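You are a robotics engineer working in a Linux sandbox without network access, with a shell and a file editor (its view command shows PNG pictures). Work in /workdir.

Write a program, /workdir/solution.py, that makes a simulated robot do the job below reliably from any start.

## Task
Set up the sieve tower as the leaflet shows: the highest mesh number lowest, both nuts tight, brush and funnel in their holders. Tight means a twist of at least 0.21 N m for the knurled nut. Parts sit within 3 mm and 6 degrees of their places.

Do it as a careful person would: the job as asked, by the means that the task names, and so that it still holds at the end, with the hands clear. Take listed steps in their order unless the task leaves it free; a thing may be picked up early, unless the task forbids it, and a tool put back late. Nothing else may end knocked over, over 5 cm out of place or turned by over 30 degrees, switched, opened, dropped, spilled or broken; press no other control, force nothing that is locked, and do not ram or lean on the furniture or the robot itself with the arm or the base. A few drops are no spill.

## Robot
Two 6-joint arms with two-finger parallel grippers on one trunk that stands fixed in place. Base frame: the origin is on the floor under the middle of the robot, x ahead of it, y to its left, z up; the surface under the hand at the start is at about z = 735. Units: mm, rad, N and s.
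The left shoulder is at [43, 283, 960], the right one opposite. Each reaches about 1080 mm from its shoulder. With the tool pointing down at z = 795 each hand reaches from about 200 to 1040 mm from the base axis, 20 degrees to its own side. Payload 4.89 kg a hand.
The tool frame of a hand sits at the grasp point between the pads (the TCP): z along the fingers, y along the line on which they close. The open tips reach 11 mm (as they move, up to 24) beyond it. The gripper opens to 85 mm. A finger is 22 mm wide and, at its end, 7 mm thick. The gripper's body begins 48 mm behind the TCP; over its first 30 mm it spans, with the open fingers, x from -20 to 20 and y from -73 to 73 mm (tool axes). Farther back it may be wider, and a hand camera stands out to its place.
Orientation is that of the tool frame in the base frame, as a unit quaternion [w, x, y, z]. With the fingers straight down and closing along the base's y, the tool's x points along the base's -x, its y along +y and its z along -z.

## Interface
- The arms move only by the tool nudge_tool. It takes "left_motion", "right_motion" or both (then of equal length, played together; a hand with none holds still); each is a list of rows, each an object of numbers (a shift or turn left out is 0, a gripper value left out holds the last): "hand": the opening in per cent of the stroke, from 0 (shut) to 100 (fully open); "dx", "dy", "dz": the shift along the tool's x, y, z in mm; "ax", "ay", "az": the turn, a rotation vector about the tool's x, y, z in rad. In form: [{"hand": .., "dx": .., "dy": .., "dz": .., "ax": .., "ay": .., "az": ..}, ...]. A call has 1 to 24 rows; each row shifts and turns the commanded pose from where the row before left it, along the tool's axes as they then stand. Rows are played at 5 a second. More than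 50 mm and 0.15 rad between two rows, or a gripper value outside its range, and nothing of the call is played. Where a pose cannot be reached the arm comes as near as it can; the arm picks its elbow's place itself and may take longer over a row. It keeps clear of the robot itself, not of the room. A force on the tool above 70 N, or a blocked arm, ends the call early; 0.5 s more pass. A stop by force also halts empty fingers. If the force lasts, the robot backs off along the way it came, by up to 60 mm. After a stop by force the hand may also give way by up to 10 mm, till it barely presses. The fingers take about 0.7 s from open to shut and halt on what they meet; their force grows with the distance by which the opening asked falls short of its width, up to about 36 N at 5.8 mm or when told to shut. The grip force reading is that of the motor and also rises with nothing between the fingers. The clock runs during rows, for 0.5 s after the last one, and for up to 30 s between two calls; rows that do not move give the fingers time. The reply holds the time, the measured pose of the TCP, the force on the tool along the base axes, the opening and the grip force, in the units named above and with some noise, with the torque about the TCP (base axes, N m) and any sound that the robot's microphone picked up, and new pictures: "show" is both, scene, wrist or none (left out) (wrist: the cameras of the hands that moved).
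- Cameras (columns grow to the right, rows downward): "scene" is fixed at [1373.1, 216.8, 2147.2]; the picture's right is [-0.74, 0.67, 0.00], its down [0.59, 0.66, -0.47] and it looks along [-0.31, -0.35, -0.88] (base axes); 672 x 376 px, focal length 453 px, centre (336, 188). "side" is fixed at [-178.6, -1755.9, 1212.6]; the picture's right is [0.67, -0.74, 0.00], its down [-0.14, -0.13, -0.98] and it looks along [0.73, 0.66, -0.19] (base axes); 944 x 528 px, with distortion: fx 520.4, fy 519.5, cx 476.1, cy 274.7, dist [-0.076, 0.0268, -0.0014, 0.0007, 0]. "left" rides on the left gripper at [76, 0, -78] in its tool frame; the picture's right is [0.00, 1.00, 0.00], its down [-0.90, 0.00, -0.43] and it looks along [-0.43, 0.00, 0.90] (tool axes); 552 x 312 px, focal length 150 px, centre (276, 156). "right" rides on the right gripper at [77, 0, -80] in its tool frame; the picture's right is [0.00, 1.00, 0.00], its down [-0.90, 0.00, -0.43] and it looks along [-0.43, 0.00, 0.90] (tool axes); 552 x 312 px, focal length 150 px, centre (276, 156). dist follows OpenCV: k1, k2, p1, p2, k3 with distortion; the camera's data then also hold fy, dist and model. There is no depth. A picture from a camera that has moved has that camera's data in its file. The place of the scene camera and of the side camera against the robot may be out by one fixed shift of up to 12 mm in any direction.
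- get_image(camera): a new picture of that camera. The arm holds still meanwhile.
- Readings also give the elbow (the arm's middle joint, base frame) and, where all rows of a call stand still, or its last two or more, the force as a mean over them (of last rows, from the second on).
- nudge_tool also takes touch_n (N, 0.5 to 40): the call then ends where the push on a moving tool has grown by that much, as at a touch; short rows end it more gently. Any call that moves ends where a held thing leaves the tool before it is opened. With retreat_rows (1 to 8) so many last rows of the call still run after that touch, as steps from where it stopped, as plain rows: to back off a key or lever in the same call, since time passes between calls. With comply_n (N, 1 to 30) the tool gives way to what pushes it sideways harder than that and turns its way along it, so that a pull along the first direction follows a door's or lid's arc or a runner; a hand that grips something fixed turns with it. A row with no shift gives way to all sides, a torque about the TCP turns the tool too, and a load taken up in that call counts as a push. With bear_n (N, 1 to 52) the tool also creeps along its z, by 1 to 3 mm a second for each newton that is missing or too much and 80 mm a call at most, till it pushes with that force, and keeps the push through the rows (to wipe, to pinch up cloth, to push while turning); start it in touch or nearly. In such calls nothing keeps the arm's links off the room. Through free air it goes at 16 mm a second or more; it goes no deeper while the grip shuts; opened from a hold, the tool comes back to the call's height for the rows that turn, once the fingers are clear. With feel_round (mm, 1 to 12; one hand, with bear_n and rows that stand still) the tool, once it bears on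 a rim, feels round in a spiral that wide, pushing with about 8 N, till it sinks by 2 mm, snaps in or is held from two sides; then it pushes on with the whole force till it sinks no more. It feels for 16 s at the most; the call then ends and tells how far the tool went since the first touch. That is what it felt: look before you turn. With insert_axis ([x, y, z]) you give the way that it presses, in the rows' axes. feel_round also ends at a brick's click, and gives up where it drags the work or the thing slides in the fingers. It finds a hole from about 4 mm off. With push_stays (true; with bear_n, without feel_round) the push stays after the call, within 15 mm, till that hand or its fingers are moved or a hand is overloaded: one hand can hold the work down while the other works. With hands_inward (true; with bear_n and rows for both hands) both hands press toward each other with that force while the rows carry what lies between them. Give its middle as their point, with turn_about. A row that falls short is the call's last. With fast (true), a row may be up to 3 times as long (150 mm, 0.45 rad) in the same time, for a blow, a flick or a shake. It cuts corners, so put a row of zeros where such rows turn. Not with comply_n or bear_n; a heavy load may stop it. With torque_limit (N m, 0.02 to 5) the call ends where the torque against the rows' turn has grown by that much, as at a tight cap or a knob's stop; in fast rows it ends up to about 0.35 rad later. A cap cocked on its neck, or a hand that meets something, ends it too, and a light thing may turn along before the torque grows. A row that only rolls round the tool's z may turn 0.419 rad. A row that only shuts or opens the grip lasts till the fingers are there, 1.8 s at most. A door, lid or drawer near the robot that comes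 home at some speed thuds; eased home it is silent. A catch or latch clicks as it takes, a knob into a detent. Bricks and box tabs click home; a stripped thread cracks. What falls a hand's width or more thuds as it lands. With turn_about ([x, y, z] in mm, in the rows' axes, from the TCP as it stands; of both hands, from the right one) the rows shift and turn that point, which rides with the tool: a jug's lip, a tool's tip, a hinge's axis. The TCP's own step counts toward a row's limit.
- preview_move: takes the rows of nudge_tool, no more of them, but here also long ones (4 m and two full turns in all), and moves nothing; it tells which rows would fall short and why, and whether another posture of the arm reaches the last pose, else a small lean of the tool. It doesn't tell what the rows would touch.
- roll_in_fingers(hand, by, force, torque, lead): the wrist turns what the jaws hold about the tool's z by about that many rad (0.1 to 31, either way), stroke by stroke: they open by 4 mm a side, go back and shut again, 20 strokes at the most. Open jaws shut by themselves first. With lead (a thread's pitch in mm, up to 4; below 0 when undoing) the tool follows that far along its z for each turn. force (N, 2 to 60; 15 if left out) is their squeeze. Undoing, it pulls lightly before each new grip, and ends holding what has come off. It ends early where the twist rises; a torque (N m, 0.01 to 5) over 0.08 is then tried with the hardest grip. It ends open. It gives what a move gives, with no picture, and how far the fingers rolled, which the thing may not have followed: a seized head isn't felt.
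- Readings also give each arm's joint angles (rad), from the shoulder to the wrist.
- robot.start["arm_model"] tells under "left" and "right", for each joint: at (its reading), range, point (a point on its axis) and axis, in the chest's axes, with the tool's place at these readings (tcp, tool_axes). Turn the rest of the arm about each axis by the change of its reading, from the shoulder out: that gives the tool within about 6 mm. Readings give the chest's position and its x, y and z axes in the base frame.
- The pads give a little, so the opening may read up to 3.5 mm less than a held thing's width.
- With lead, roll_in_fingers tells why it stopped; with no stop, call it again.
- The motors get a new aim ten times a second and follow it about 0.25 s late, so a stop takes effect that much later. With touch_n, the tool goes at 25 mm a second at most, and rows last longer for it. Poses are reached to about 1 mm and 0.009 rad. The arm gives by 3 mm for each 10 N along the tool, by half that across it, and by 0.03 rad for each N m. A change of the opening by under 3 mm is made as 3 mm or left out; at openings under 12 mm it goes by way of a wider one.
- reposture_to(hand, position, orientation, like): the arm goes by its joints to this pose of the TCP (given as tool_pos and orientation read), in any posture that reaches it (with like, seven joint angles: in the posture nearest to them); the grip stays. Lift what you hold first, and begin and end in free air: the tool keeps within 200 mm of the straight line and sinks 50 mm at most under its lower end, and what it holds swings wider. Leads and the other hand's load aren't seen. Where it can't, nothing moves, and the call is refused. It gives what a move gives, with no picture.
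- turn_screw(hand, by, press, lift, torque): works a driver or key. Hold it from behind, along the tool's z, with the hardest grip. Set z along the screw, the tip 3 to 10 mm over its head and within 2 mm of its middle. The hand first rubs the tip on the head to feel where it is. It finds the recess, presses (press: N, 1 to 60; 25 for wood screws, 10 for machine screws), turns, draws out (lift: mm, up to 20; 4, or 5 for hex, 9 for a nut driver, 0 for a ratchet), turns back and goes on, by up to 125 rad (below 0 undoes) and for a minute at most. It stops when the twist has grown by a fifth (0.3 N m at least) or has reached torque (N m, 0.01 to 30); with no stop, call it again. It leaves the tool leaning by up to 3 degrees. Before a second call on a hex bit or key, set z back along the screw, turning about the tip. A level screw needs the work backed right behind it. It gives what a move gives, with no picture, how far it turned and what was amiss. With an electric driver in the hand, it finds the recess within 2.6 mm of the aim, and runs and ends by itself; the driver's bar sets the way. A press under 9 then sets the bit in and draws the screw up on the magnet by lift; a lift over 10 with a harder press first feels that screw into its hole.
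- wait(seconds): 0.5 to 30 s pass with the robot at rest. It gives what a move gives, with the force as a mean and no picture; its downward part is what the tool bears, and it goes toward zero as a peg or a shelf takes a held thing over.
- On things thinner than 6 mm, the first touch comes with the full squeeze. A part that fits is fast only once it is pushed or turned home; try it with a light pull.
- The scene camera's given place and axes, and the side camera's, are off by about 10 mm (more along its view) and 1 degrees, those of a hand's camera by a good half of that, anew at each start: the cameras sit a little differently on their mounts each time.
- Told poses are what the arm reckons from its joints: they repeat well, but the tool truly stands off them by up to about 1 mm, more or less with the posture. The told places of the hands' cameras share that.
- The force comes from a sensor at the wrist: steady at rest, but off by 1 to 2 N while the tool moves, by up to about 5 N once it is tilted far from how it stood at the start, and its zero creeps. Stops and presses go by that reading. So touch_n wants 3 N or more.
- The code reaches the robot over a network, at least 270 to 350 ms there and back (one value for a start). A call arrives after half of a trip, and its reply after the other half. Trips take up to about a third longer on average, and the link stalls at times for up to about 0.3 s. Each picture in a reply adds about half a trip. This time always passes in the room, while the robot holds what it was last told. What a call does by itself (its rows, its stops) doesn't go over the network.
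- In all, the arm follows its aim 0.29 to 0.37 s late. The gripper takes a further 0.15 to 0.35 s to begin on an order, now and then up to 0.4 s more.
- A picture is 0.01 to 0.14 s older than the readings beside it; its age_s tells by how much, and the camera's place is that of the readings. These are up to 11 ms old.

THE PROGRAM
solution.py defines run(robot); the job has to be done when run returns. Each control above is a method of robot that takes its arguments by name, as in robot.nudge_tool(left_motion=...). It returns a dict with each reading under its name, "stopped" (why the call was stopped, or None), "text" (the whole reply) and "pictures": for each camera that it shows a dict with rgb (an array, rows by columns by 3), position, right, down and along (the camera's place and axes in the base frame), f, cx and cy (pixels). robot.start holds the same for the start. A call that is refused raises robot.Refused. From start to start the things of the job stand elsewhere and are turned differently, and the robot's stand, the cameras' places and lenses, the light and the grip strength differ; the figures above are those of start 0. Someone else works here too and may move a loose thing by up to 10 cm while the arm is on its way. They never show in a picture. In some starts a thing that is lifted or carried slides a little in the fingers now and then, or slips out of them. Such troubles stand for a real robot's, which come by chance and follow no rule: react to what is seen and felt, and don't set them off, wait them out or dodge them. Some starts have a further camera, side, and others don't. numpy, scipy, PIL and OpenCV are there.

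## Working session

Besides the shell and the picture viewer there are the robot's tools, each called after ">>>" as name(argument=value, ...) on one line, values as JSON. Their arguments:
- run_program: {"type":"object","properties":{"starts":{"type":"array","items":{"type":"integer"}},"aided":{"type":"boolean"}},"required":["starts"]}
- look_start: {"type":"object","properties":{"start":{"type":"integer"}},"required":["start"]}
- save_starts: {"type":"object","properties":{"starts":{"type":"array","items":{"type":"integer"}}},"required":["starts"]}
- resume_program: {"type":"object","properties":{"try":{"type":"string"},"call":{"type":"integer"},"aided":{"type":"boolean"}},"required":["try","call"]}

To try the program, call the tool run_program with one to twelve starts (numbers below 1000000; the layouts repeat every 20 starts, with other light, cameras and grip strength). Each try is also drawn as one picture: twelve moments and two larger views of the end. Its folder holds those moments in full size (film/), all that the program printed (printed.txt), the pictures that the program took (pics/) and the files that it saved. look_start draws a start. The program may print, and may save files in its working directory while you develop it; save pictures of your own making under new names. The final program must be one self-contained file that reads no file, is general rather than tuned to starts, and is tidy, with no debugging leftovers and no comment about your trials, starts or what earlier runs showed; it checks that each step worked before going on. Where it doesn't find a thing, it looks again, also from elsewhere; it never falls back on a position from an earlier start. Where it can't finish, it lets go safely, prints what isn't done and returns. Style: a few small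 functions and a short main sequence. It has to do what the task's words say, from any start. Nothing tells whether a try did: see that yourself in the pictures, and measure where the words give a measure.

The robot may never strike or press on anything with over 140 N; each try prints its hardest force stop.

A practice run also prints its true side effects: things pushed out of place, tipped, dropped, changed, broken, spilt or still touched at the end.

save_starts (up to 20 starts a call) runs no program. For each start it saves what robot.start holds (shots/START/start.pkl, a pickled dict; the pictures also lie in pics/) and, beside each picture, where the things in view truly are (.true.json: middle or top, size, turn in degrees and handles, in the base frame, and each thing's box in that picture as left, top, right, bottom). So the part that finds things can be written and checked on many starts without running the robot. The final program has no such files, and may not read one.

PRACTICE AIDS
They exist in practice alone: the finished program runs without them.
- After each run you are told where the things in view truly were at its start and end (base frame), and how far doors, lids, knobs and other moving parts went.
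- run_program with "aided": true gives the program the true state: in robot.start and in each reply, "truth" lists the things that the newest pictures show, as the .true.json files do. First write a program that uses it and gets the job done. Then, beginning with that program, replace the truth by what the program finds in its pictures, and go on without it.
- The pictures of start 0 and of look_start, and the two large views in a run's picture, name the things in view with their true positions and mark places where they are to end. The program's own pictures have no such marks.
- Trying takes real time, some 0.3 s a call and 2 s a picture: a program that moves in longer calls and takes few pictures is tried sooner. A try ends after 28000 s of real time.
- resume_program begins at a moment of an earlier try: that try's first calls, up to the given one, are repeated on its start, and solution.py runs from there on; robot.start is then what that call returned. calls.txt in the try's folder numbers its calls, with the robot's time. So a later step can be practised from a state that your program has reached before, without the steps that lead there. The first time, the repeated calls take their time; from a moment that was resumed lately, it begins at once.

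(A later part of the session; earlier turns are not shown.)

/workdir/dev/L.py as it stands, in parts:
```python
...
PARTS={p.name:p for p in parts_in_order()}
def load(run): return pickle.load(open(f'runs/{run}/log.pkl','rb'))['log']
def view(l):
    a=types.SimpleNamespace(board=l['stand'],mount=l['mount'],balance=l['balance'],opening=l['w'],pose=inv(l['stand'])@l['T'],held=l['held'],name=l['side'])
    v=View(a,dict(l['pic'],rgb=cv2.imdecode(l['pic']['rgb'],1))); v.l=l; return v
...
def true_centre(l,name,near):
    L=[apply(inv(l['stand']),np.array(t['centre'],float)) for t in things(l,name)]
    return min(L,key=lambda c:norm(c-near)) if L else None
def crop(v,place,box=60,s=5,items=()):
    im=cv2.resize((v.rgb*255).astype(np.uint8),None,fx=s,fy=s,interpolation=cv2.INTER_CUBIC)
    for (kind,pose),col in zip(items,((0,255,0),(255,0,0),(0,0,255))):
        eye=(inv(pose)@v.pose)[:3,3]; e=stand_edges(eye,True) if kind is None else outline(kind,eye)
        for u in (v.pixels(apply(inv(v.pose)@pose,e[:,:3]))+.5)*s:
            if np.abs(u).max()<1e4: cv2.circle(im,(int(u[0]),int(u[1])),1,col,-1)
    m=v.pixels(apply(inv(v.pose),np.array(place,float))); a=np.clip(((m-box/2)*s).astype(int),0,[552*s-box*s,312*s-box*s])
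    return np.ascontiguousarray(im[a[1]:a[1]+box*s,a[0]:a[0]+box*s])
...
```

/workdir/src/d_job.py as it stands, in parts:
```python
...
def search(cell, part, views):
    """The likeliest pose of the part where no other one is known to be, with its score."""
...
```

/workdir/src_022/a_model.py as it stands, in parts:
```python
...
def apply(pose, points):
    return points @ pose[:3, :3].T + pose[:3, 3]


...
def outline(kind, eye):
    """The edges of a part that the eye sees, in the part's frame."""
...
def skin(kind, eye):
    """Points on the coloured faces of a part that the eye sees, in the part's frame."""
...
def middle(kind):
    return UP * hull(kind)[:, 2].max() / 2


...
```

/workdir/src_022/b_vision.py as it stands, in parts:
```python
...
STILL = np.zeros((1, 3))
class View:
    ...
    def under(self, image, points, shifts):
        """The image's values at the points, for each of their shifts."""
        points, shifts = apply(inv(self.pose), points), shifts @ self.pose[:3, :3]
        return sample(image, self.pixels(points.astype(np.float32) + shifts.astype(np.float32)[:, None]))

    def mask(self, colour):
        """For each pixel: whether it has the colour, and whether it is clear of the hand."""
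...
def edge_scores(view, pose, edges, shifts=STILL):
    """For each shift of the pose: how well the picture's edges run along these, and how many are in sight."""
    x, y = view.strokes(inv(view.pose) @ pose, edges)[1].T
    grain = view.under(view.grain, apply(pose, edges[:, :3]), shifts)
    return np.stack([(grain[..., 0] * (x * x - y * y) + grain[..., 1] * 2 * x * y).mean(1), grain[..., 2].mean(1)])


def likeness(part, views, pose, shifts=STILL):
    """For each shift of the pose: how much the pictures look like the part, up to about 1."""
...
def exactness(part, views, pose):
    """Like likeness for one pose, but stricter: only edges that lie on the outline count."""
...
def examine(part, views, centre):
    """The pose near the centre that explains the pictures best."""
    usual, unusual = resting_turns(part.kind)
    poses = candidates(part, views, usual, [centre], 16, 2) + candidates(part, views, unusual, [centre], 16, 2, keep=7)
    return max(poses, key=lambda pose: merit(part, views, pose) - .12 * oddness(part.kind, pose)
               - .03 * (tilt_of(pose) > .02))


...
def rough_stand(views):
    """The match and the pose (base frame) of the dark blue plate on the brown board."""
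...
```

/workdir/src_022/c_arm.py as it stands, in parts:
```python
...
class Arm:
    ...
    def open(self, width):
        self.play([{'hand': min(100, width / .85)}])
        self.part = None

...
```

```bash
cd /workdir; sed -n 260,540p src/d_job.py; cat dev/L.py dev/sum.py dev/debug.py dev/build.sh
```

```text
        turns, last_stop = [yawed(math.pi / 2)] + around(kind.lying, 6) * slender, True
    for rest in itertools.islice(free_places(cell, part, turns), 50):
        way = plan(cell, part, part.pose, rest, ANY_PITCH)
        if way and (not last_stop or plan(cell, part, rest, goal, kind.pitches)):
            return rest, way
    return None


# ---------------------------------------------------------------- handling

def holds(arm, kind):
    return -5 < arm.opening - kind.width < 3


def descend(cell, arm, tool):
    """Brings the hand down to the pose. Gives how far short it has to stay where the fingers meet something."""
    travel(cell, arm, raised(tool, 30))
    try:
        arm.ease(tool, 5)
        return 0
    except Trouble:
        short = (arm.pose - tool)[2, 3] + 1
        if short > 5:
            raise
        return short


def pick(cell, part, arm, pose, grasp):
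    """Goes down to the part, makes sure that it is still there, and grips it."""
    kind, tool = part.kind, off_ground(pose @ grasp, part.kind)
    arm.open(kind.width + 16)
    short = descend(cell, arm, tool)
    views = [arm.look()]
    seen = refined(part, views, pose, LEVEL)
    there = likeness(part, views, seen)[0] > .25 and norm(seen[:3, 3] - pose[:3, 3]) < 6
    found_again = any(norm((tool - old)[:2, 3]) < 25 for each in cell.arms for old in each.failures)
    if not there and not found_again:             # else it is only hidden from here
        raise Trouble(f'the {part.name} is not seen between the fingers')
    seen = seen if there and tilt_of(pose) < 1 and kind is not BRUSH else pose
    arm.settle(raised(off_ground(seen @ grasp, kind), short))
    arm.play([{'hand': kind.squeeze}])
    if not holds(arm, kind):
        arm.open(kind.width + 16)
        raise Trouble(f'the {part.name} did not come between the fingers')
    arm.part, arm.held = part, inv(grasp)
    arm.held[:3, 3] = (inv(arm.pose) @ seen)[:3, 3] * [1, 0, 1]       # the pads centre and square it


def measure_hold(arm):
    """Sees how the part now sits in the fingers; it may have slid."""
    part, views = arm.part, [arm.look()]
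    poses = [refined(part, views, arm.pose @ frame(UP * slide) @ arm.held, IN_HAND, (3, 2, 2, 1.5, 1.5))
             for slide in (0, -3, 3, -6, 6)]
    best = max(poses, key=lambda pose: merit(part, views, pose) * (1.4 if pose is poses[0] else 1))
    held = inv(arm.pose) @ best
    return held if norm(held[:3, 3] - arm.held[:3, 3]) > 2.5 else arm.held


def seat(arm, kind, tool):
    """Lowers the part into its seat. Where it stands on a rim instead, seeks the way in."""
    def press():
        """How far above its seat the part comes to stand."""
        arm.move(raised(arm.pose, tool[2, 3] - 5 - arm.pose[2, 3]), 2, touch_n=5)
        return arm.pose[2, 3] - tool[2, 3]

    def enter(offset):
        change_height(arm, tool[2, 3] + kind.depth + 9)
        arm.settle(frame(offset + UP * (kind.depth + 9)) @ tool)
        return press()

    if enter(0) < kind.play or press() < kind.play:
        return
    if kind not in (CLAMP, FUNNEL, BRUSH):
        tried = [(arm.pose[2, 3] - tool[2, 3], 0)]
        for offset in (1.4 * turn[:3, 0] for turn in around(0, 6)):
            tried.append((enter(offset), offset))
            if tried[-1][0] < kind.play:
                return
        enter(min(tried, key=lambda trial: trial[0])[1])
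    if kind in (SIEVE, LID):          # feeling round would drag the loose tower along
        return
    for _ in range(2):
        arm.play([{}, {}], bear_n=10, feel_round=3, insert_axis=(-tool[2, :3]).tolist())
        if press() < kind.play:
            return
    raise Trouble('it did not go into its seat')


def put(cell, arm, ends):
    """Carries the held part to the first of the poses that the hand can give it, sets it down and lets go."""
    part, kind = arm.part, arm.part.kind
    space = Space(arm, cell.obstacles(part), kind.width + 16)
    options = (easiest_hold(space, kind, end, inv(arm.held), 3) for end in ends)
    end = next((end for strain, end in options if strain < math.inf), None)
    if end is None:
        raise Trouble(f'the {part.name} cannot be set down as it is held')
    at_goal = norm(apply(end - part.goal, middle(kind))) < 1
    planned = off_ground(end @ inv(arm.held), kind)
    travel(cell, arm, raised(planned, kind.depth * at_goal + 16))
    if not holds(arm, kind):
        raise Trouble(f'the {part.name} has slipped')
    if at_goal:
        tool = end @ inv(measure_hold(arm))
        seat(arm, kind, raised(tool, max(0, (planned - tool)[2, 3])))     # the finger tips go no deeper than planned
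    else:
        arm.move(raised(arm.pose, -24), 2, touch_n=4)
    part.pose = end
    arm.open(kind.width + 16)


def clear_shifts(cell, part):
    """The level shifts that would bring the part, past nothing else, to where it can be grasped."""
    others, body = cell.obstacles(part), apply(part.pose, hull(part.kind))
    margin = min(cdist(body, others).min() - 1, 6)
    for distance, turn in itertools.product((18, 15, 8, 35, 55), around(0, 4) + around(0, 8)[1::2]):
        shift = distance * turn[:3, 0]
        swept, moved = np.vstack([body + shift * share for share in (.25, .5, .75, 1)]), frame(shift) @ part.pose
        if (room_gap(swept).min() > min(room_gap(body).min(), 0) - 3 and cdist(swept, others).min() > margin
                and (body + shift)[:, 0].mean() > TABLE_EDGE + 6 and plan(cell, part, moved, moved, ANY_PITCH)):
            yield frame(shift)


def drag_clear(cell, part):
    """Presses on a part that the fingers cannot get round, and draws it to where they can."""
    top = *centre_of(part)[:2], apply(part.pose, hull(part.kind))[:, 2].max()
    tools = [aimed(top, yaw, pitch) @ frame((11 * np.sign(pitch), 0, -tip_reach(0)))      # the tips' lowest edge on it
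             for yaw, pitch in itertools.product(np.arange(-2, 2.1, .4), (0, -.35, .35, -.7, .7, -1.1, 1.1))]
    spaces = [Space(arm, cell.obstacles(part), 0) for arm in cell.arms]
    for shift in clear_shifts(cell, part):
        strain, arm, tool = min(((space.strain(tool) + space.strain(shift @ tool), space.arm, tool)
                                 for space in spaces for tool in tools), key=lambda option: option[0])
        if strain < math.inf:
            arm.open(0)
            travel(cell, arm, raised(tool, 8))
            arm.move(raised(arm.pose, -14), 2, touch_n=4)
            arm.move(raised(arm.pose, -2.5), 1.5)
            arm.move(shift @ raised(arm.pose, -2), 1.5)
            change_height(arm, arm.pose[2, 3] + 25)
            part.pose = shift @ part.pose
            return
    raise Trouble(f'no way was found to grasp the {part.name}')


def reach_round(cell, nut):
    """Brings a hand's open fingers round the nut on its rod. Gives the arm and its grasp."""
    pose = raised(nut.goal, (nut.pose - nut.goal)[2, 3])
    way = plan(cell, nut, pose, pose, NUT.pitches)
    if not way:
        raise Trouble(f'the {nut.name} is out of reach')
    arm, pose, grasp = way
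    arm.open(NUT.width + 14)
    travel(cell, arm, pose @ grasp)
    arm.settle(pose @ grasp)
    return arm, grasp


def tighten(cell, nut):
    """Runs the nut down its rod and tightens it. One that is down and still turns freely is upside down."""
    (arm, _), down = reach_round(cell, nut), is_at_goal(nut)
    for _ in range(2 if down else 4):
        arm.reply = arm.robot.roll_in_fingers(hand=arm.name, by=25, force=15, torque=TWIST, lead=PITCH)
        if 'rose to the torque' in arm.reply['text']:
            arm.open(NUT.width + 14)
            return
    if down:
        nut.pose = nut.pose @ flipped(NUT)
    raise Trouble(f'the {nut.name} did not come tight')


def take_off(cell, nut):
    """Unscrews the nut and sets it on the board."""
    arm, grasp = reach_round(cell, nut)
    for _ in range(6):
        arm.reply = arm.robot.roll_in_fingers(hand=arm.name, by=-25, force=40, torque=1, lead=-PITCH)
        if holds(arm, NUT):
            arm.part, arm.held = nut, inv(grasp)
            return let_go(cell)
    raise Trouble(f'the {nut.name} did not come off')


def is_at_goal(part, above=0, aside=4):
    """Whether the part was seen upright in its seat, or at most so much above it and aside."""
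    top, aim = (apply(pose, hull(part.kind))[:, 2].max() for pose in (part.pose, part.goal))
    return (norm(centre_of(part)[:2] - part.goal[:2, 3]) < aside and -3.5 < top - aim < 3.5 + above
            and tilt_of(part.pose) < .1)


def let_go(cell):
    """Sets down whatever the working hand still holds: on a free place, or failing that where it is."""
    arm, troubles = cell.working, (Trouble, cell.robot.Refused)
    if arm.part is None:
        return
    part, empty = arm.part, max(arm.part.kind.squeeze * .85 + .8, 4)
    arm.reply = cell.robot.wait(seconds=1)        # empty fingers need a moment to shut
    turns = [yawed(math.pi / 2), *around(.7, 4), *around(part.kind.lying, 4)]
    if arm.opening > empty:
        with contextlib.suppress(*troubles):
            return put(cell, arm, free_places(cell, part, turns))
    if arm.opening > empty:
        with contextlib.suppress(*troubles):
            arm.move(raised(arm.pose, TABLE_TOP - arm.pose[2, 3]), 5, touch_n=4)
    below = (arm.pose @ arm.held)[:2, 3]
    part.pose = part.goal if norm(below - part.goal[:2, 3]) < 25 else frame((*below, BOARD[5]))
    arm.open(max(arm.opening, part.kind.width) + 16)


# ---------------------------------------------------------------- the job

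def install(cell, part):
    """Works on the part till it is seen at its goal, and, if it is a nut, tight."""
    tight = part.kind is not NUT
    for arm in cell.arms:
        arm.failures = []
    for attempt in range(16):
        aside = 2.1 + attempt / 10 if part.kind in (SIEVE, LID) else 4      # the play of the tower's joints adds up
        try:
            if not locate(cell, part):
                break
            if tight and is_at_goal(part, 0, aside):
                part.pose, part.placed = part.goal, True
                return
            if part.kind is NUT and is_at_goal(part, 10):
                tighten(cell, part)
                tight = True
            elif move := next_move(cell, part):
                end, (arm, pose, grasp) = move
                pick(cell, part, arm, pose, grasp)
                put(cell, arm, [end])
            else:
                drag_clear(cell, part)
        except (Trouble, cell.robot.Refused) as trouble:
            print(f'{part.name}: {trouble}')
            cell.working.failures.append(cell.working.pose)
            let_go(cell)
    raise Trouble(f'the {part.name} ' + ('was not found' if part.pose is None else 'could not be put in its place'))


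def is_under_nut(cell, buffer):
    """Whether the buffer's black side is seen from the front, to both sides of the rod."""
    view = look_from(cell, cell.working, aimed(centre_of(buffer), 0, -.6) @ frame(-75 * UP))
    side = np.array(list(itertools.product([-8], (-8, -6, 6, 8), (-3, 0, 2))))
    return view.under(view.mask(RUBBER), centre_of(buffer) + side, STILL)[0, :, 0].mean() > .4


def check_buffer(cell, nut):
    """Makes sure that the buffer is still under the tightened nut. If it is not, puts both on again."""
    buffer = cell.parts[cell.parts.index(nut) - 2]
    if not is_under_nut(cell, buffer):
        buffer.placed = nut.placed = False
        take_off(cell, nut)
        install(cell, buffer)
        install(cell, nut)


def prepare(cell):
    """Finds the stand, lets each arm measure it, and finds the parts."""
    left, right = cell.arms
    right.move(aimed((400, -330, 1050)))
    left.board = find_stand(left)
    for arm in cell.arms:
        arm.board = left.board
        cell.use(arm)
        calibrate(cell, arm)
    survey(cell)


def run(robot):
    cell = Cell(robot)
    try:
        prepare(cell)
        for part in cell.parts:
            install(cell, part)
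            if part.kind is NUT:
                check_buffer(cell, part)
    except (Trouble, robot.Refused) as trouble:
        print(f'Stopped: {trouble}')
    with contextlib.suppress(Trouble, robot.Refused):
        cell.use(None)
    undone = [part.name for part in cell.parts if not part.placed]
    print('Not done: ' + ', '.join(undone) if undone else 'The sieve tower is set up.')
# offline helpers for logs of the dev build
import sys,pickle,time,types; sys.path.insert(0,'dev')
import numpy as np, cv2
np.set_printoptions(precision=2,suppress=True,linewidth=190)
exec(open('src/a_model.py').read()+open('src/b_vision.py').read()+open('src/c_arm.py').read()+open('src/d_job.py').read())
from geo import grid
TN={'catch pan':'catch pan','sieve 325':'purple sieve','sieve 200':'blue sieve','sieve 150':'teal sieve','sieve 100':'green sieve','sieve 80':'yellow sieve','sieve 60':'orange sieve','sieve 40':'red sieve','lid':'sieve lid','clamp bar':'clamp bar','right buffer':'rubber buffer','left buffer':'rubber buffer','right nut':'knurled nut','left nut':'knurled nut','funnel':'powder funnel','brush':'sieve brush'}
PARTS={p.name:p for p in parts_in_order()}
def load(run): return pickle.load(open(f'runs/{run}/log.pkl','rb'))['log']
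def view(l):
    a=types.SimpleNamespace(board=l['stand'],mount=l['mount'],balance=l['balance'],opening=l['w'],pose=inv(l['stand'])@l['T'],held=l['held'],name=l['side'])
    v=View(a,dict(l['pic'],rgb=cv2.imdecode(l['pic']['rgb'],1))); v.l=l; return v
def things(l,name=None):
    T=l['truth']; T=T['things'] if isinstance(T,dict) else T or []
    return [t for t in T if name is None or t['name']==TN.get(name,name)]
def true_centre(l,name,near):
    L=[apply(inv(l['stand']),np.array(t['centre'],float)) for t in things(l,name)]
    return min(L,key=lambda c:norm(c-near)) if L else None
def crop(v,place,box=60,s=5,items=()):
    im=cv2.resize((v.rgb*255).astype(np.uint8),None,fx=s,fy=s,interpolation=cv2.INTER_CUBIC)
    for (kind,pose),col in zip(items,((0,255,0),(255,0,0),(0,0,255))):
        eye=(inv(pose)@v.pose)[:3,3]; e=stand_edges(eye,True) if kind is None else outline(kind,eye)
        for u in (v.pixels(apply(inv(v.pose)@pose,e[:,:3]))+.5)*s:
            if np.abs(u).max()<1e4: cv2.circle(im,(int(u[0]),int(u[1])),1,col,-1)
    m=v.pixels(apply(inv(v.pose),np.array(place,float))); a=np.clip(((m-box/2)*s).astype(int),0,[552*s-box*s,312*s-box*s])
    return np.ascontiguousarray(im[a[1]:a[1]+box*s,a[0]:a[0]+box*s])
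def cell_at(run,part_name):
    """The cell as it stood when work on the part began."""
    S=pickle.load(open(f'runs/{run}/log.pkl','rb'))['states']; names=list(PARTS); st=S[sorted(S)[names.index(part_name)]]
    r=types.SimpleNamespace(start=pickle.load(open(f"shots/{int(run.split('start')[1])%20}/start.pkl",'rb'))); cell=Cell(r)
    for a,v in zip(cell.arms,st['arms']): a.board,a.mount,a.balance=v
    for p,v in zip(cell.parts,st['parts']): p.pose,p.placed=v
    cell.working=cell.arms[st['working']]
    return cell,cell.parts[names.index(part_name)]
import sys,re,glob
import numpy as np
for d in sys.argv[1:]:
    print('#####',d); cur=[]; 
    def flush():
        if not cur: return
        txt=''.join(cur); nut='nut' in cur[0]
        odd=len(re.findall('located',txt))!=2+nut or re.search(r'TROUBLE|MISS|SOUND|survey|Error|STAND|DRAG|truetilt [1-9]\d',txt) or re.search(r'seated touches ([5-9]|\d\d)',txt)
        for l in cur:
            m=re.search(r'err \[([^\]]*)\]',l)
            if m and np.abs(np.array(m.group(1).split(),float)).max()>2.7: odd=True
            m=re.search(r'change \[([^\]]*)\]',l)
            if m and np.abs(np.array(m.group(1).split(),float)).max()>2: odd=True
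        if odd: print(re.sub(' +',' ',txt).replace('; the commanded pose is now the measured one',''),end='')
    for l in open(d+'/dbg.txt'):
        if l.startswith('=='): flush(); cur=[l]
        elif l.startswith('END'): flush(); cur=[]; print(l,end='')
        elif cur: cur.append(l)
        elif l.startswith('cal') or re.search('Error|TROUBLE|STOP',l) or ('search' in l and (float(l.split()[-1])<.45)): print(re.sub(' +',' ',l),end='')
    flush()

# ================= DEBUG (dev builds only)
import pickle, time, functools, traceback
np.set_printoptions(precision=1, suppress=True, linewidth=200)
TN={'catch pan':'catch pan','sieve 325':'purple sieve','sieve 200':'blue sieve','sieve 150':'teal sieve','sieve 100':'green sieve','sieve 80':'yellow sieve','sieve 60':'orange sieve','sieve 40':'red sieve','lid':'sieve lid','clamp bar':'clamp bar','right buffer':'rubber buffer','left buffer':'rubber buffer','right nut':'knurled nut','left nut':'knurled nut','funnel':'powder funnel','brush':'sieve brush'}
class G: after=lambda:0; cap=7500; truth=None; log=[]; tag=''; cell=None; calls=0; t0=time.time(); stand=None; out=open('dbg.txt','w'); states={}
def P(*a): print(*a,file=G.out,flush=True)
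class Proxy:
    def __init__(s,r): s.r=r; s.start=r.start; s.Refused=r.Refused
    def __getattr__(s,n):
        def f(**k):
            G.calls+=1
            if time.time()-G.t0>G.cap: raise TimeoutError('cap')
            r=getattr(s.r,n)(**k)
            if n=='get_image': G.truth=r.get('truth'); G.pic=r['pictures'][k['camera']]
            elif n=='roll_in_fingers': P('   roll',r[k['hand']+'_tool_pos'],[l for l in r['text'].split('\n') if not l.startswith(('left','right','chest'))])
            elif r['stopped'] and 'as was asked' not in r['stopped']: P('   STOP',G.calls,r['stopped'])
            if G.tag=='seat' and ('touch_n' in k or 'bear_n' in k) and (r['stopped'] or len(k.get('left_motion') or k.get('right_motion'))<24): G.touch.append(r[G.cell.working.name+'_tool_pos'][2])
            if 'sound' in r['text'] or 'heard' in r['text']: P('   SOUND',G.calls,[l for l in r['text'].split('\n') if 'sound' in l or 'heard' in l])
            G.clock=r.get('clock',getattr(G,'clock',0)); return r
        return f
def vs(part,pose,arm=None):
    T=G.truth
    if T is None or pose is None: return ''
    T=T['things'] if isinstance(T,dict) else T; arm=arm or G.cell.working
    c=apply(arm.board@pose,middle(part.kind)); L=[t for t in T if t['name']==TN[part.name]]
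    if not L: return 'unseen'
    t=min(L,key=lambda t:norm(c-t['centre'])); return f"err {c-t['centre']} truetilt {t['tilt']}"
def desc(part,pose): return f"{apply(pose,middle(part.kind))} tilt {math.degrees(tilt_of(pose)):.0f}"
def wrap(name,before=None,after=None):
    f=globals()[name]
    def g(*a,**k):
        old=G.tag; G.tag=name
        if before: before(*a,**k)
        try: r=f(*a,**k)
        finally: G.tag=old
        if after: after(r,*a,**k)
        return r
    globals()[name]=g
_look=Arm.look
def look(s):
    v=_look(s); v.n=len(G.log)
    G.log.append(dict(tag=G.tag,part=getattr(G,'part',''),side=s.name,pic=dict(G.pic,rgb=cv2.imencode('.png',G.pic['rgb'],[16,1])[1]),truth=G.truth,T=s.board@s.pose,w=s.opening,stand=s.board,mount=s.mount,balance=s.balance,held=s.held,plate=G.cell.stand,call=G.calls))
    return v
Arm.look=look
def state(cell): return dict(arms=[(a.board,a.mount,a.balance) for a in cell.arms],parts=[(p.pose,p.placed) for p in cell.parts],working=cell.arms.index(cell.working))
def b_install(cell,part):
    G.part=part.name; G.states[G.calls]=state(cell); P(f'== {part.name} call {G.calls} clock {G.clock:.0f} real {time.time()-G.t0:.0f}')
wrap('install',b_install)
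wrap('calibrate',None,lambda r,cell,arm:P('cal',arm.name,arm.board[:3,3],'yaw %.4f'%math.atan2(arm.board[1,0],arm.board[0,0]),arm.mount,arm.balance*100))
wrap('fit_camera',None,lambda r,arm,V:P('  fit_camera %.2f'%r,arm.board[:3,3],arm.mount))
def b_fs(cell,V): G.s0=cell.stand
wrap('follow_stand',b_fs,lambda r,cell,V:np.allclose(G.s0,cell.stand) or P('  STAND moved',change_between(np.eye(4),cell.stand)*[1,1,1,57,57,57]))
def a_share(r,cell,views):
    for p in cell.parts:
        if not p.placed and (not getattr(G,'part','') or p.name==G.part): P('  search',p.name,desc(p,p.pose),'%.2f'%likeness(p,nearest(views,centre_of(p)),p.pose)[0])
wrap('share_out',None,a_share)
wrap('survey',lambda cell:P('  survey',G.calls))
def a_cv(r,cell,part): G.views=r
wrap('close_views',None,a_cv)
def a_loc(r,cell,part):
    if not r: return
    V=G.views; P('  located',[v.n for v in V],V[0].arm.name,desc(part,part.pose),'like %.2f ex %.2f'%(likeness(part,V,part.pose)[0],exactness(part,V,part.pose)),vs(part,part.pose),'GOAL' if is_at_goal(part) else '')
wrap('locate',None,a_loc)
wrap('examine',None,lambda r,part,V,c: likeness(part,V,r)[0]>.4 or P('  MISS',[v.n for v in V],desc(part,r),'like %.2f'%likeness(part,V,r)[0],vs(part,r)))
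wrap('examine_goal',None,lambda r,part,V: likeness(part,V,r)[0]>.4 or P('  MISS goal',[v.n for v in V],desc(part,r),'like %.2f'%likeness(part,V,r)[0],vs(part,r)))
wrap('next_move',None,lambda r,cell,part:P('  plan NONE') if r is None else P('  plan',r[1][0].name,'to',r[0][:3,3],'angles',np.degrees(angles_of(r[1][1]@r[1][2]))))
def a_pick(r,cell,part,arm,pose,grasp): P('  picked',len(G.log)-1,'w',arm.opening,'shift',(arm.pose@arm.held-pose)[:3,3],vs(part,arm.pose@arm.held,arm))
wrap('pick',None,a_pick)
wrap('measure_hold',None,lambda r,arm:P('  hold',len(G.log)-1,'w',arm.opening,'change',change_between(arm.held,r)*[1,1,1,57,57,57],vs(arm.part,arm.pose@r,arm),'angles',np.degrees(angles_of(arm.pose))))
def b_seat(arm,kind,tool): G.c0=G.calls; G.touch=[]
wrap('seat',b_seat,lambda r,arm,kind,tool:P('  seated touches',len(G.touch),np.array(G.touch)-tool[2,3]-arm.board[2,3],(arm.pose-tool)[:3,3],'F',arm.reply[arm.name+'_ft_force']))
wrap('let_go',lambda cell:P('  TROUBLE',G.calls,traceback.format_exc().split('\n')[-2],cell.working.pose[:3,3],'w',cell.working.opening))
wrap('drag_clear',None,lambda r,cell,part:P('  DRAGGED',desc(part,part.pose))); wrap('change_height'); wrap('tighten'); wrap('take_off',lambda c,n:P('  TAKE OFF')); wrap('is_under_nut',None,lambda r,c,b:P('  under nut',len(G.log)-1,r,vs(b,b.goal))); wrap('find_stand')
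_Cell=Cell
def Cell(robot): G.cell=_Cell(robot); return G.cell
_run=run
def run(robot):
    if RESUME:
        st=pickle.loads(RESUME); robot.start.update(robot.wait(seconds=.5)); robot.start.setdefault('arm_model',{h:{'point':[[60,420*s,0]]} for h,s in(('left',1),('right',-1))}); G.clock=0
        def prepare(cell):
            for a,v in zip(cell.arms,st['arms']): a.board,a.mount,a.balance=map(np.array,v)
            for p,v in zip(cell.parts,st['parts']): p.pose,p.placed=(None if v[0] is None else np.array(v[0])),v[1]
            cell.working=cell.arms[st['working']]
        globals()['prepare']=prepare; _i=install; globals()['install']=lambda c,p:p.placed or _i(c,p)
    try: G.start=robot.start; _run(Proxy(robot)); G.after()
    except Exception: P(traceback.format_exc()); print(traceback.format_exc()[-150:])
    P(f'END calls {G.calls} clock {G.clock:.0f} real {time.time()-G.t0:.0f} pics {len(G.log)} undone',[p.name for p in G.cell.parts if not p.placed])
    pickle.dump(dict(log=G.log,states=G.states),open('log.pkl','wb'))
#!/bin/bash
# dev/build.sh [final | runs/X call]
cd /workdir
cat src/a_model.py src/b_vision.py src/c_arm.py src/d_job.py > solution.py
[ "$1" = final ] && exit
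cat dev/debug.py >> solution.py
[ -n "$EXP" ] && cat dev/$EXP.py >> solution.py
python3 - "$@" <<'P' >> solution.py
import sys,pickle,numpy as np
def L(o): return o.tolist() if isinstance(o,np.ndarray) else {k:L(v) for k,v in o.items()} if isinstance(o,dict) else [L(v) for v in o] if isinstance(o,(list,tuple)) else o
print('RESUME=',repr(pickle.dumps(L(pickle.load(open(sys.argv[1]+'/log.pkl','rb'))['states'][int(sys.argv[2])]))) if len(sys.argv)>2 else None)
P
```

```bash
cd /workdir; cat runs/022_start91/dbg.txt; ls runs/022_start91; python3 dev/sum.py runs/022_start96 | cut -c1-220
```

```text
  fit_camera 0.14 [534.6 -57.1  -0.1] [ 2.   2.3 -6.9 -2.3 -2.   1.2]
END calls 36 clock 62 real 60 pics 7 undone ['catch pan', 'sieve 325', 'sieve 200', 'sieve 150', 'sieve 100', 'sieve 80', 'sieve 60', 'sieve 40', 'lid', 'clamp bar', 'right buffer', 'left buffer', 'right nut', 'left nut', 'funnel', 'brush']
calls.txt
dbg.txt
film
film.png
log.pkl
pics
printed.txt
solution.py
##### runs/022_start96
cal left [525. 48.2 0.2] yaw 0.0017 [ 1.4 3.1 -1.3 -0.8 0.8 1.3] [112.5 114.9 113.4]
cal right [525.6 47.2 0.1] yaw -0.0004 [-0.5 0.1 4.6 0.5 0.5 0.2] [126.9 128.3 128.7]
== sieve 325 call 153 clock 304 real 1029
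 located [33, 34] left [-48.9 252.3 757. ] tilt 0 like 0.84 ex 0.55 err [-0.4 0.4 0.2] truetilt 0 
 plan left to [ 0. 0. 783.5] angles [ 0. -0. -1.]
 picked 35 w 56.8 shift [-0.3 0.3 -0. ] err [-0.6 0.7 0.2] truetilt 0
 hold 36 w 56.8 change [-0. 0. 6.2 0. -0.3 0. ] err [-1.1 -0.6 -0.5] truetilt 0 angles [ 0. -0.1 45.1]
 seated touches 1 [-1.2] [ 0.1 -0.3 -1.2] F [0.2, -0.5, 0.7]
 located [37, 38] left [ 0.7 0.9 793.6] tilt 1 like 0.80 ex 0.54 err [-0.4 0.1 -0.2] truetilt 0 GOAL
== sieve 40 call 458 clock 912 real 1684
 located [69, 70] left [-49.4 160.4 757. ] tilt 0 like 0.84 ex 0.53 err [-0.7 0.6 0.2] truetilt 0 
 plan left to [ 0. 0. 873.5] angles [-0. -0. -1.]
 picked 71 w 56.8 shift [-0. 0.2 0. ] err [-0.8 0.8 0.2] truetilt 0
 STOP 486 stopped in row 7 (left hand): the held thing left the tool
 TROUBLE 486 <run_path>.Trouble: stopped in row 7 (left hand): the held thing left the tool [-50.1 160.7 918.1] w 0.0
 located [72, 73] left [-48.1 161.2 757. ] tilt 0 like 0.84 ex 0.57 err [-0.4 0.3 0.2] truetilt 0 
 plan left to [ 0. 0. 873.5] angles [ 0. -0. -30.8]
 picked 74 w 56.8 shift [-0.6 0.9 0. ] err [-0.9 1.2 0.2] truetilt 0
 hold 75 w 56.8 change [0. 0. 0. 0. 0. 0.] err [-0.6 -0.9 -0.3] truetilt 0 angles [-0.2 -0.2 45.2]
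 seated touches 1 [0.4] [-0.5 -0.6 0.4] F [1.0, -0.9, 1.2]
 located [76, 77] left [ 0.3 0.8 883. ] tilt 1 like 0.83 ex 0.63 err [-0.8 0. -0.7] truetilt 0 GOAL
== lid call 535 clock 1066 real 1836
 located [78, 79] right [-209. -46.8 756.5] tilt 23 like 0.71 ex 0.65 err [ 0.6 -0.5 0.6] truetilt 25 
 plan right to [-140. 45. 747.] angles [ 0.1 -22.6 0.4]
 picked 80 w 26.0 shift [-0.5 0.6 -0.2] err [0.1 0.1 0.4] truetilt 25
 located [81, 82] left [-140. 44.4 758.5] tilt 0 like 0.73 ex 0.60 err [-1.1 0.4 0.7] truetilt 0 
 plan left to [ 0. 0. 888.5] angles [-0. -0. -0.8]
 picked 83 w 26.0 shift [ 0.1 -0.1 -0. ] err [-1. 0.4 0.7] truetilt 0
 hold 84 w 26.0 change [0. 0. 0. 0. 0. 0.] err [-0.6 -0.4 0.3] truetilt 0 angles [-0.1 -0. 45.1]
 seated touches 1 [0.2] [ 0.4 -0.5 0.2] F [0.0, -1.7, 1.8]
 located [85, 86] left [ 0.9 0. 900.7] tilt 2 like 0.70 ex 0.55 err [-0.1 0.3 1. ] truetilt 0 GOAL
== clamp bar call 609 clock 1226 real 1989
 located [87, 88] right [-219.5 -234.1 740. ] tilt 0 like 0.85 ex 0.63 err [ 0. -0.8 0.1] truetilt 0 
 plan NONE
 DRAGGED [-237.5 -234.1 740. ] tilt 0
 located [89, 90] right [-236.7 -233.2 740. ] tilt 0 like 0.88 ex 0.71 err [-1.2 0.1 0.1] truetilt 0 
 plan right to [ 0. 0. 913.] angles [-0. 0. 87.1]
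 picked 91 w 24.0 shift [ 0.9 -1.7 -0. ] err [-0.3 -1.6 0.1] truetilt 0
 hold 92 w 24.0 change [0. 0. 0. 0. 0. 0.] err [-0.2 -1.3 0.7] truetilt 0 angles [ 0.1 0.1 89.9]
 STOP 670 stopped in row 2 (right hand): it sank and bears again, or is held from two sides
 seated touches 4 [13.9 13.9 0.2 0.2] [0.8 0. 0.2] F [0.1, 0.6, 0.0]
 located [93, 94] right [ 0.3 0.2 917.8] tilt 0 like 0.63 ex 0.61 err [-0.1 -1.6 -0.1] truetilt 0 GOAL
== right buffer call 678 clock 1382 real 2170
 located [95, 96] right [ -99.5 -394.7 753. ] tilt 0 like 0.74 ex 0.66 err [-0.1 -0.5 0.1] truetilt 0 
 plan right to [ 0. -70. 923.] angles [ 0. -0. 0.3]
 picked 97 w 18.4 shift [-0.3 -0.2 -0. ] err [-0.4 -0.7 0.1] truetilt 0
 hold 98 w 18.4 change [0. 0. 0. 0. 0. 0.] err [-0.2 -0.9 -2.8] truetilt 0 angles [-0.3 0.3 89.9]
 seated touches 2 [24. -1.5] [ 0.1 -0.2 -1.5] F [0.8, 0.4, 1.7]
 located [99, 100] right [ -0.3 -70.1 929.1] tilt 0 like 0.58 ex 0.57 err [ 0.3 -0.9 0.2] truetilt 0 GOAL
== funnel call 933 clock 2201 real 4213
 located [125, 126] right [ -30.8 -161.6 780. ] tilt 0 like 0.68 ex 0.41 err [-0.3 -1.4 0.1] truetilt 0 
 plan right to [-56. -66. 763.] angles [ 0.3 -28.6 0.6]
 picked 127 w 43.2 shift [-0.2 0. -0. ] err [-0.4 -1.4 0.1] truetilt 0
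 STOP 961 stopped in row 6 (right hand): the held thing left the tool
 SOUND 961 ['heard: thud']
 TROUBLE 961 <run_path>.Trouble: stopped in row 6 (right hand): the held thing left the tool [ -40.1 -151.4 989.5] w 12.8
 MISS [128, 129] [ -29.6 -137.7 759.1] tilt 72 like 0.13 err [30. 39.5 -0.8] truetilt 73
 survey 971
 search funnel [ -59.7 -179. 760. ] tilt 72 0.38
 MISS [138, 139] [ -59.4 -180.1 761.3] tilt 73 like 0.35 err [ 0.2 -2.8 1.4] truetilt 73
 MISS goal [140, 141] [-46.8 -50.6 800.8] tilt 1 like 0.18 err [ 12.8 126.6 40.9] truetilt 73
 MISS [140, 141] [-68.3 -63.4 776.4] tilt 75 like 0.28 err [ -8.7 113.8 16.5] truetilt 73
 survey 1016
 search funnel [-41.6 8.1 777.8] tilt 76 0.37
 MISS [150, 151] [-56.1 10.1 778.4] tilt 73 like 0.18 err [ 2.9 188.2 18.6] truetilt 73
 survey 1049
 search funnel [-41.9 -11.7 775.7] tilt 76 0.32
 MISS [160, 161] [-45.6 -12.9 775.8] tilt 71 like 0.15 err [ 14. 164.3 15.9] truetilt 73
 survey 1084
 search funnel [ -59.5 -179.2 759.1] tilt 72 0.40
 MISS [170, 171] [ -60.4 -178.6 760.4] tilt 72 like 0.35 err [-0.8 -1.4 0.5] truetilt 73
 MISS goal [172, 173] [-71.9 -49.4 816.1] tilt 1 like 0.18 err [-12.3 127.8 56.2] truetilt 73
 MISS [172, 173] [-66.5 -62.7 779.3] tilt 77 like 0.28 err [ -6.9 114.5 19.4] truetilt 73
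 survey 1133
 search funnel [-41.8 12.5 776.8] tilt 76 0.36
 MISS [182, 183] [-42.3 -4.5 778.1] tilt 70 like 0.13 err [ 16.7 173.7 18.3] truetilt 73
 survey 1165
 search funnel [-53.1 85.2 796. ] tilt 0 0.15
 MISS [192, 193] [-43.1 87.5 774.4] tilt 69 like 0.18 err [ 15.8 265.7 14.6] truetilt 73
END calls 1203 clock 2771 real 4819 pics 194 undone ['funnel', 'brush']
```

```bash
cd /workdir; export OMP_NUM_THREADS=1; cat > dev/t20.py <<'E'
exec(open('dev/L.py').read())
log=load('022_start91')
ims=[]
for i,l in enumerate(log[:4]):
    v=view(l); print(i,l['tag'],l['T'][:3,3],rough_stand([v])[0],rough_stand([v])[1][:3,3])
    ims.append((v.rgb*255).astype(np.uint8))
im=np.vstack([np.hstack(ims[:2]),np.hstack(ims[2:4])])
cv2.imwrite('v/a.png',im[...,::-1])
E
python3 dev/t20.py; ls shots/91 2>/dev/null
```

```text
0 find_stand [ 480.2  200.5 1129.6] 0.5678352117538452 [522. -56.   0.]
1 calibrate [ 459.2    0.5 1120.2] 0.8927738666534424 [838.  48.   0.]
2 calibrate [522.1 -56.3 989.6] 0.6858556866645813 [838.  48.   0.]
3 calibrate [521.5 -35.7 990.6] 0.7858148813247681 [834.  48.   0.]
```

View /workdir/v/a.png

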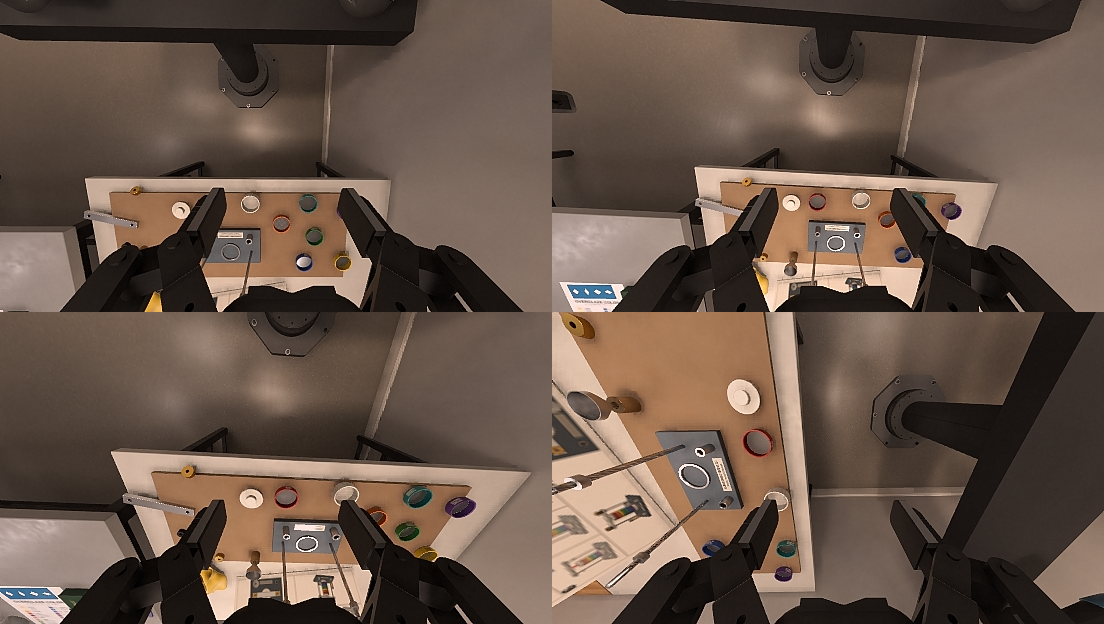

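```bash
cd /workdir; export OMP_NUM_THREADS=1; cat > dev/t21.py <<'E'
exec(open('dev/L.py').read())
log=load('022_start96')
ims=[]; p=PARTS['funnel']
for pair in ((138,139),(170,171),(128,129)):
    V=[view(log[i]) for i in pair]
    c=true_centre(log[pair[0]],'funnel',np.zeros(3))
    pose=examine(p,V,c[:2])
    print(c,apply(pose,middle(p.kind)),[ (round(float(likeness(p,[v],pose)[0]),2),round(float(exactness(p,[v],pose)),2)) for v in V],likeness(p,V,pose),exactness(p,V,pose))
    for v in V:
        eye=(inv(pose)@v.pose)[:3,3]
        print('  col',v.under(v.mask(p.colour),apply(pose,skin(p.kind,eye)),STILL).mean(1),'edge',edge_scores(v,pose,outline(p.kind,eye)).T)
        ims.append(crop(v,c,90,4,[(p.kind,pose)]))
im=np.vstack([np.hstack(ims[0::2]),np.hstack(ims[1::2])])
cv2.imwrite('v/a.png',im[...,::-1])
E
python3 dev/t21.py
```

```text
[ -59.55 -177.23  759.89] [ -59.34 -180.13  761.29] [(0.42, 0.35), (0.28, 0.39)] [0.35] 0.3713157780217946
  col [[0.92 1.  ]] edge [[0.42 1.  ]]
  col [[0.65 1.  ]] edge [[0.28 1.  ]]
[ -59.55 -177.23  759.89] [ -60.4  -178.67  760.36] [(0.5, 0.47), (0.2, 0.27)] [0.35] 0.3671299059361828
  col [[0.81 1.  ]] edge [[0.5 1. ]]
  col [[0.64 1.  ]] edge [[0.2 1. ]]
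[ -59.55 -177.23  759.89] [ -60.3  -179.07  760.17] [(0.39, 0.38), (0.29, 0.39)] [0.35] 0.3816183282342382
  col [[0.87 1.  ]] edge [[0.39 1.  ]]
  col [[0.57 0.86]] edge [[0.24 0.82]]
```

View /workdir/v/a.png

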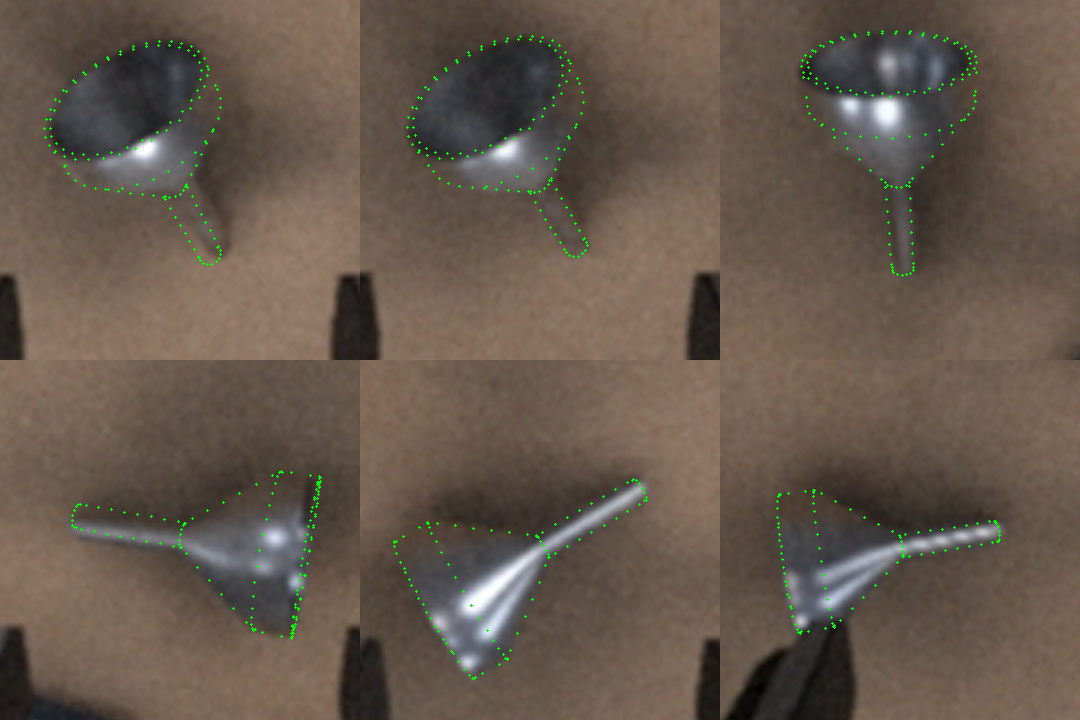

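```bash
cd /workdir; ls runs | tr '\n' ' ' | cut -c1-3000; echo; du -sh runs; python3 - <<'E'
import glob,re,numpy as np,collections
R=collections.defaultdict(list)
for f in sorted(glob.glob('runs/0*/dbg.txt')):
    n=int(f.split('/')[1][:3])
    if n<12: continue
    part=None
    for l in open(f):
        if l.startswith('=='): part=re.match(r'== (.*?) call',l).group(1)
        m=re.search(r'(located|MISS goal|MISS) .*tilt (\d+) like ([\d.\-]+).*?(err \[([^\]]*)\] truetilt (\d+)|unseen)',l)
        if m and part:
            e=np.linalg.norm(np.array(m.group(5).split(),float)) if m.group(5) else 999
            k=part.split()[-1] if 'sieve' not in part else 'sieve'
            R[k,'true' if e<6 else 'false', 'lying' if int(m.group(2))>30 else 'up'].append(float(m.group(3)))
for k in sorted(R):
    v=sorted(R[k]); print(k,len(v), v[:14] if k[1]=='true' else v[::-1][:14])
E
```

```text
002_start16 003_start0 004_start0 005_start0 006_start0 006_start11 006_start13 006_start14 006_start16 006_start7 007_start0 008_start0 009_start4 010_start4 011_start4 012_start4 013_start4 014_start4 015_start2 015_start4 016_start0 016_start11 016_start13 016_start14 016_start16 016_start7 017_start13 017_start16 017_start3 017_start4 017_start7 017_start9 018_start21 018_start23 018_start27 018_start29 018_start30 018_start31 018_start33 018_start34 018_start35 018_start36 018_start37 018_start38 020_start40 020_start42 020_start44 020_start45 020_start46 020_start47 020_start48 020_start52 020_start53 020_start57 020_start58 020_start59 021_start60 021_start62 021_start64 021_start65 021_start66 021_start67 021_start72 021_start73 021_start76 022_start81 022_start83 022_start87 022_start89 022_start90 022_start91 022_start93 022_start94 022_start95 022_start96 022_start97 022_start98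 

4.7G	runsTraceback (most recent call last):
  File "<stdin>", line 8, in <module>
AttributeError: 'NoneType' object has no attribute 'group'
```

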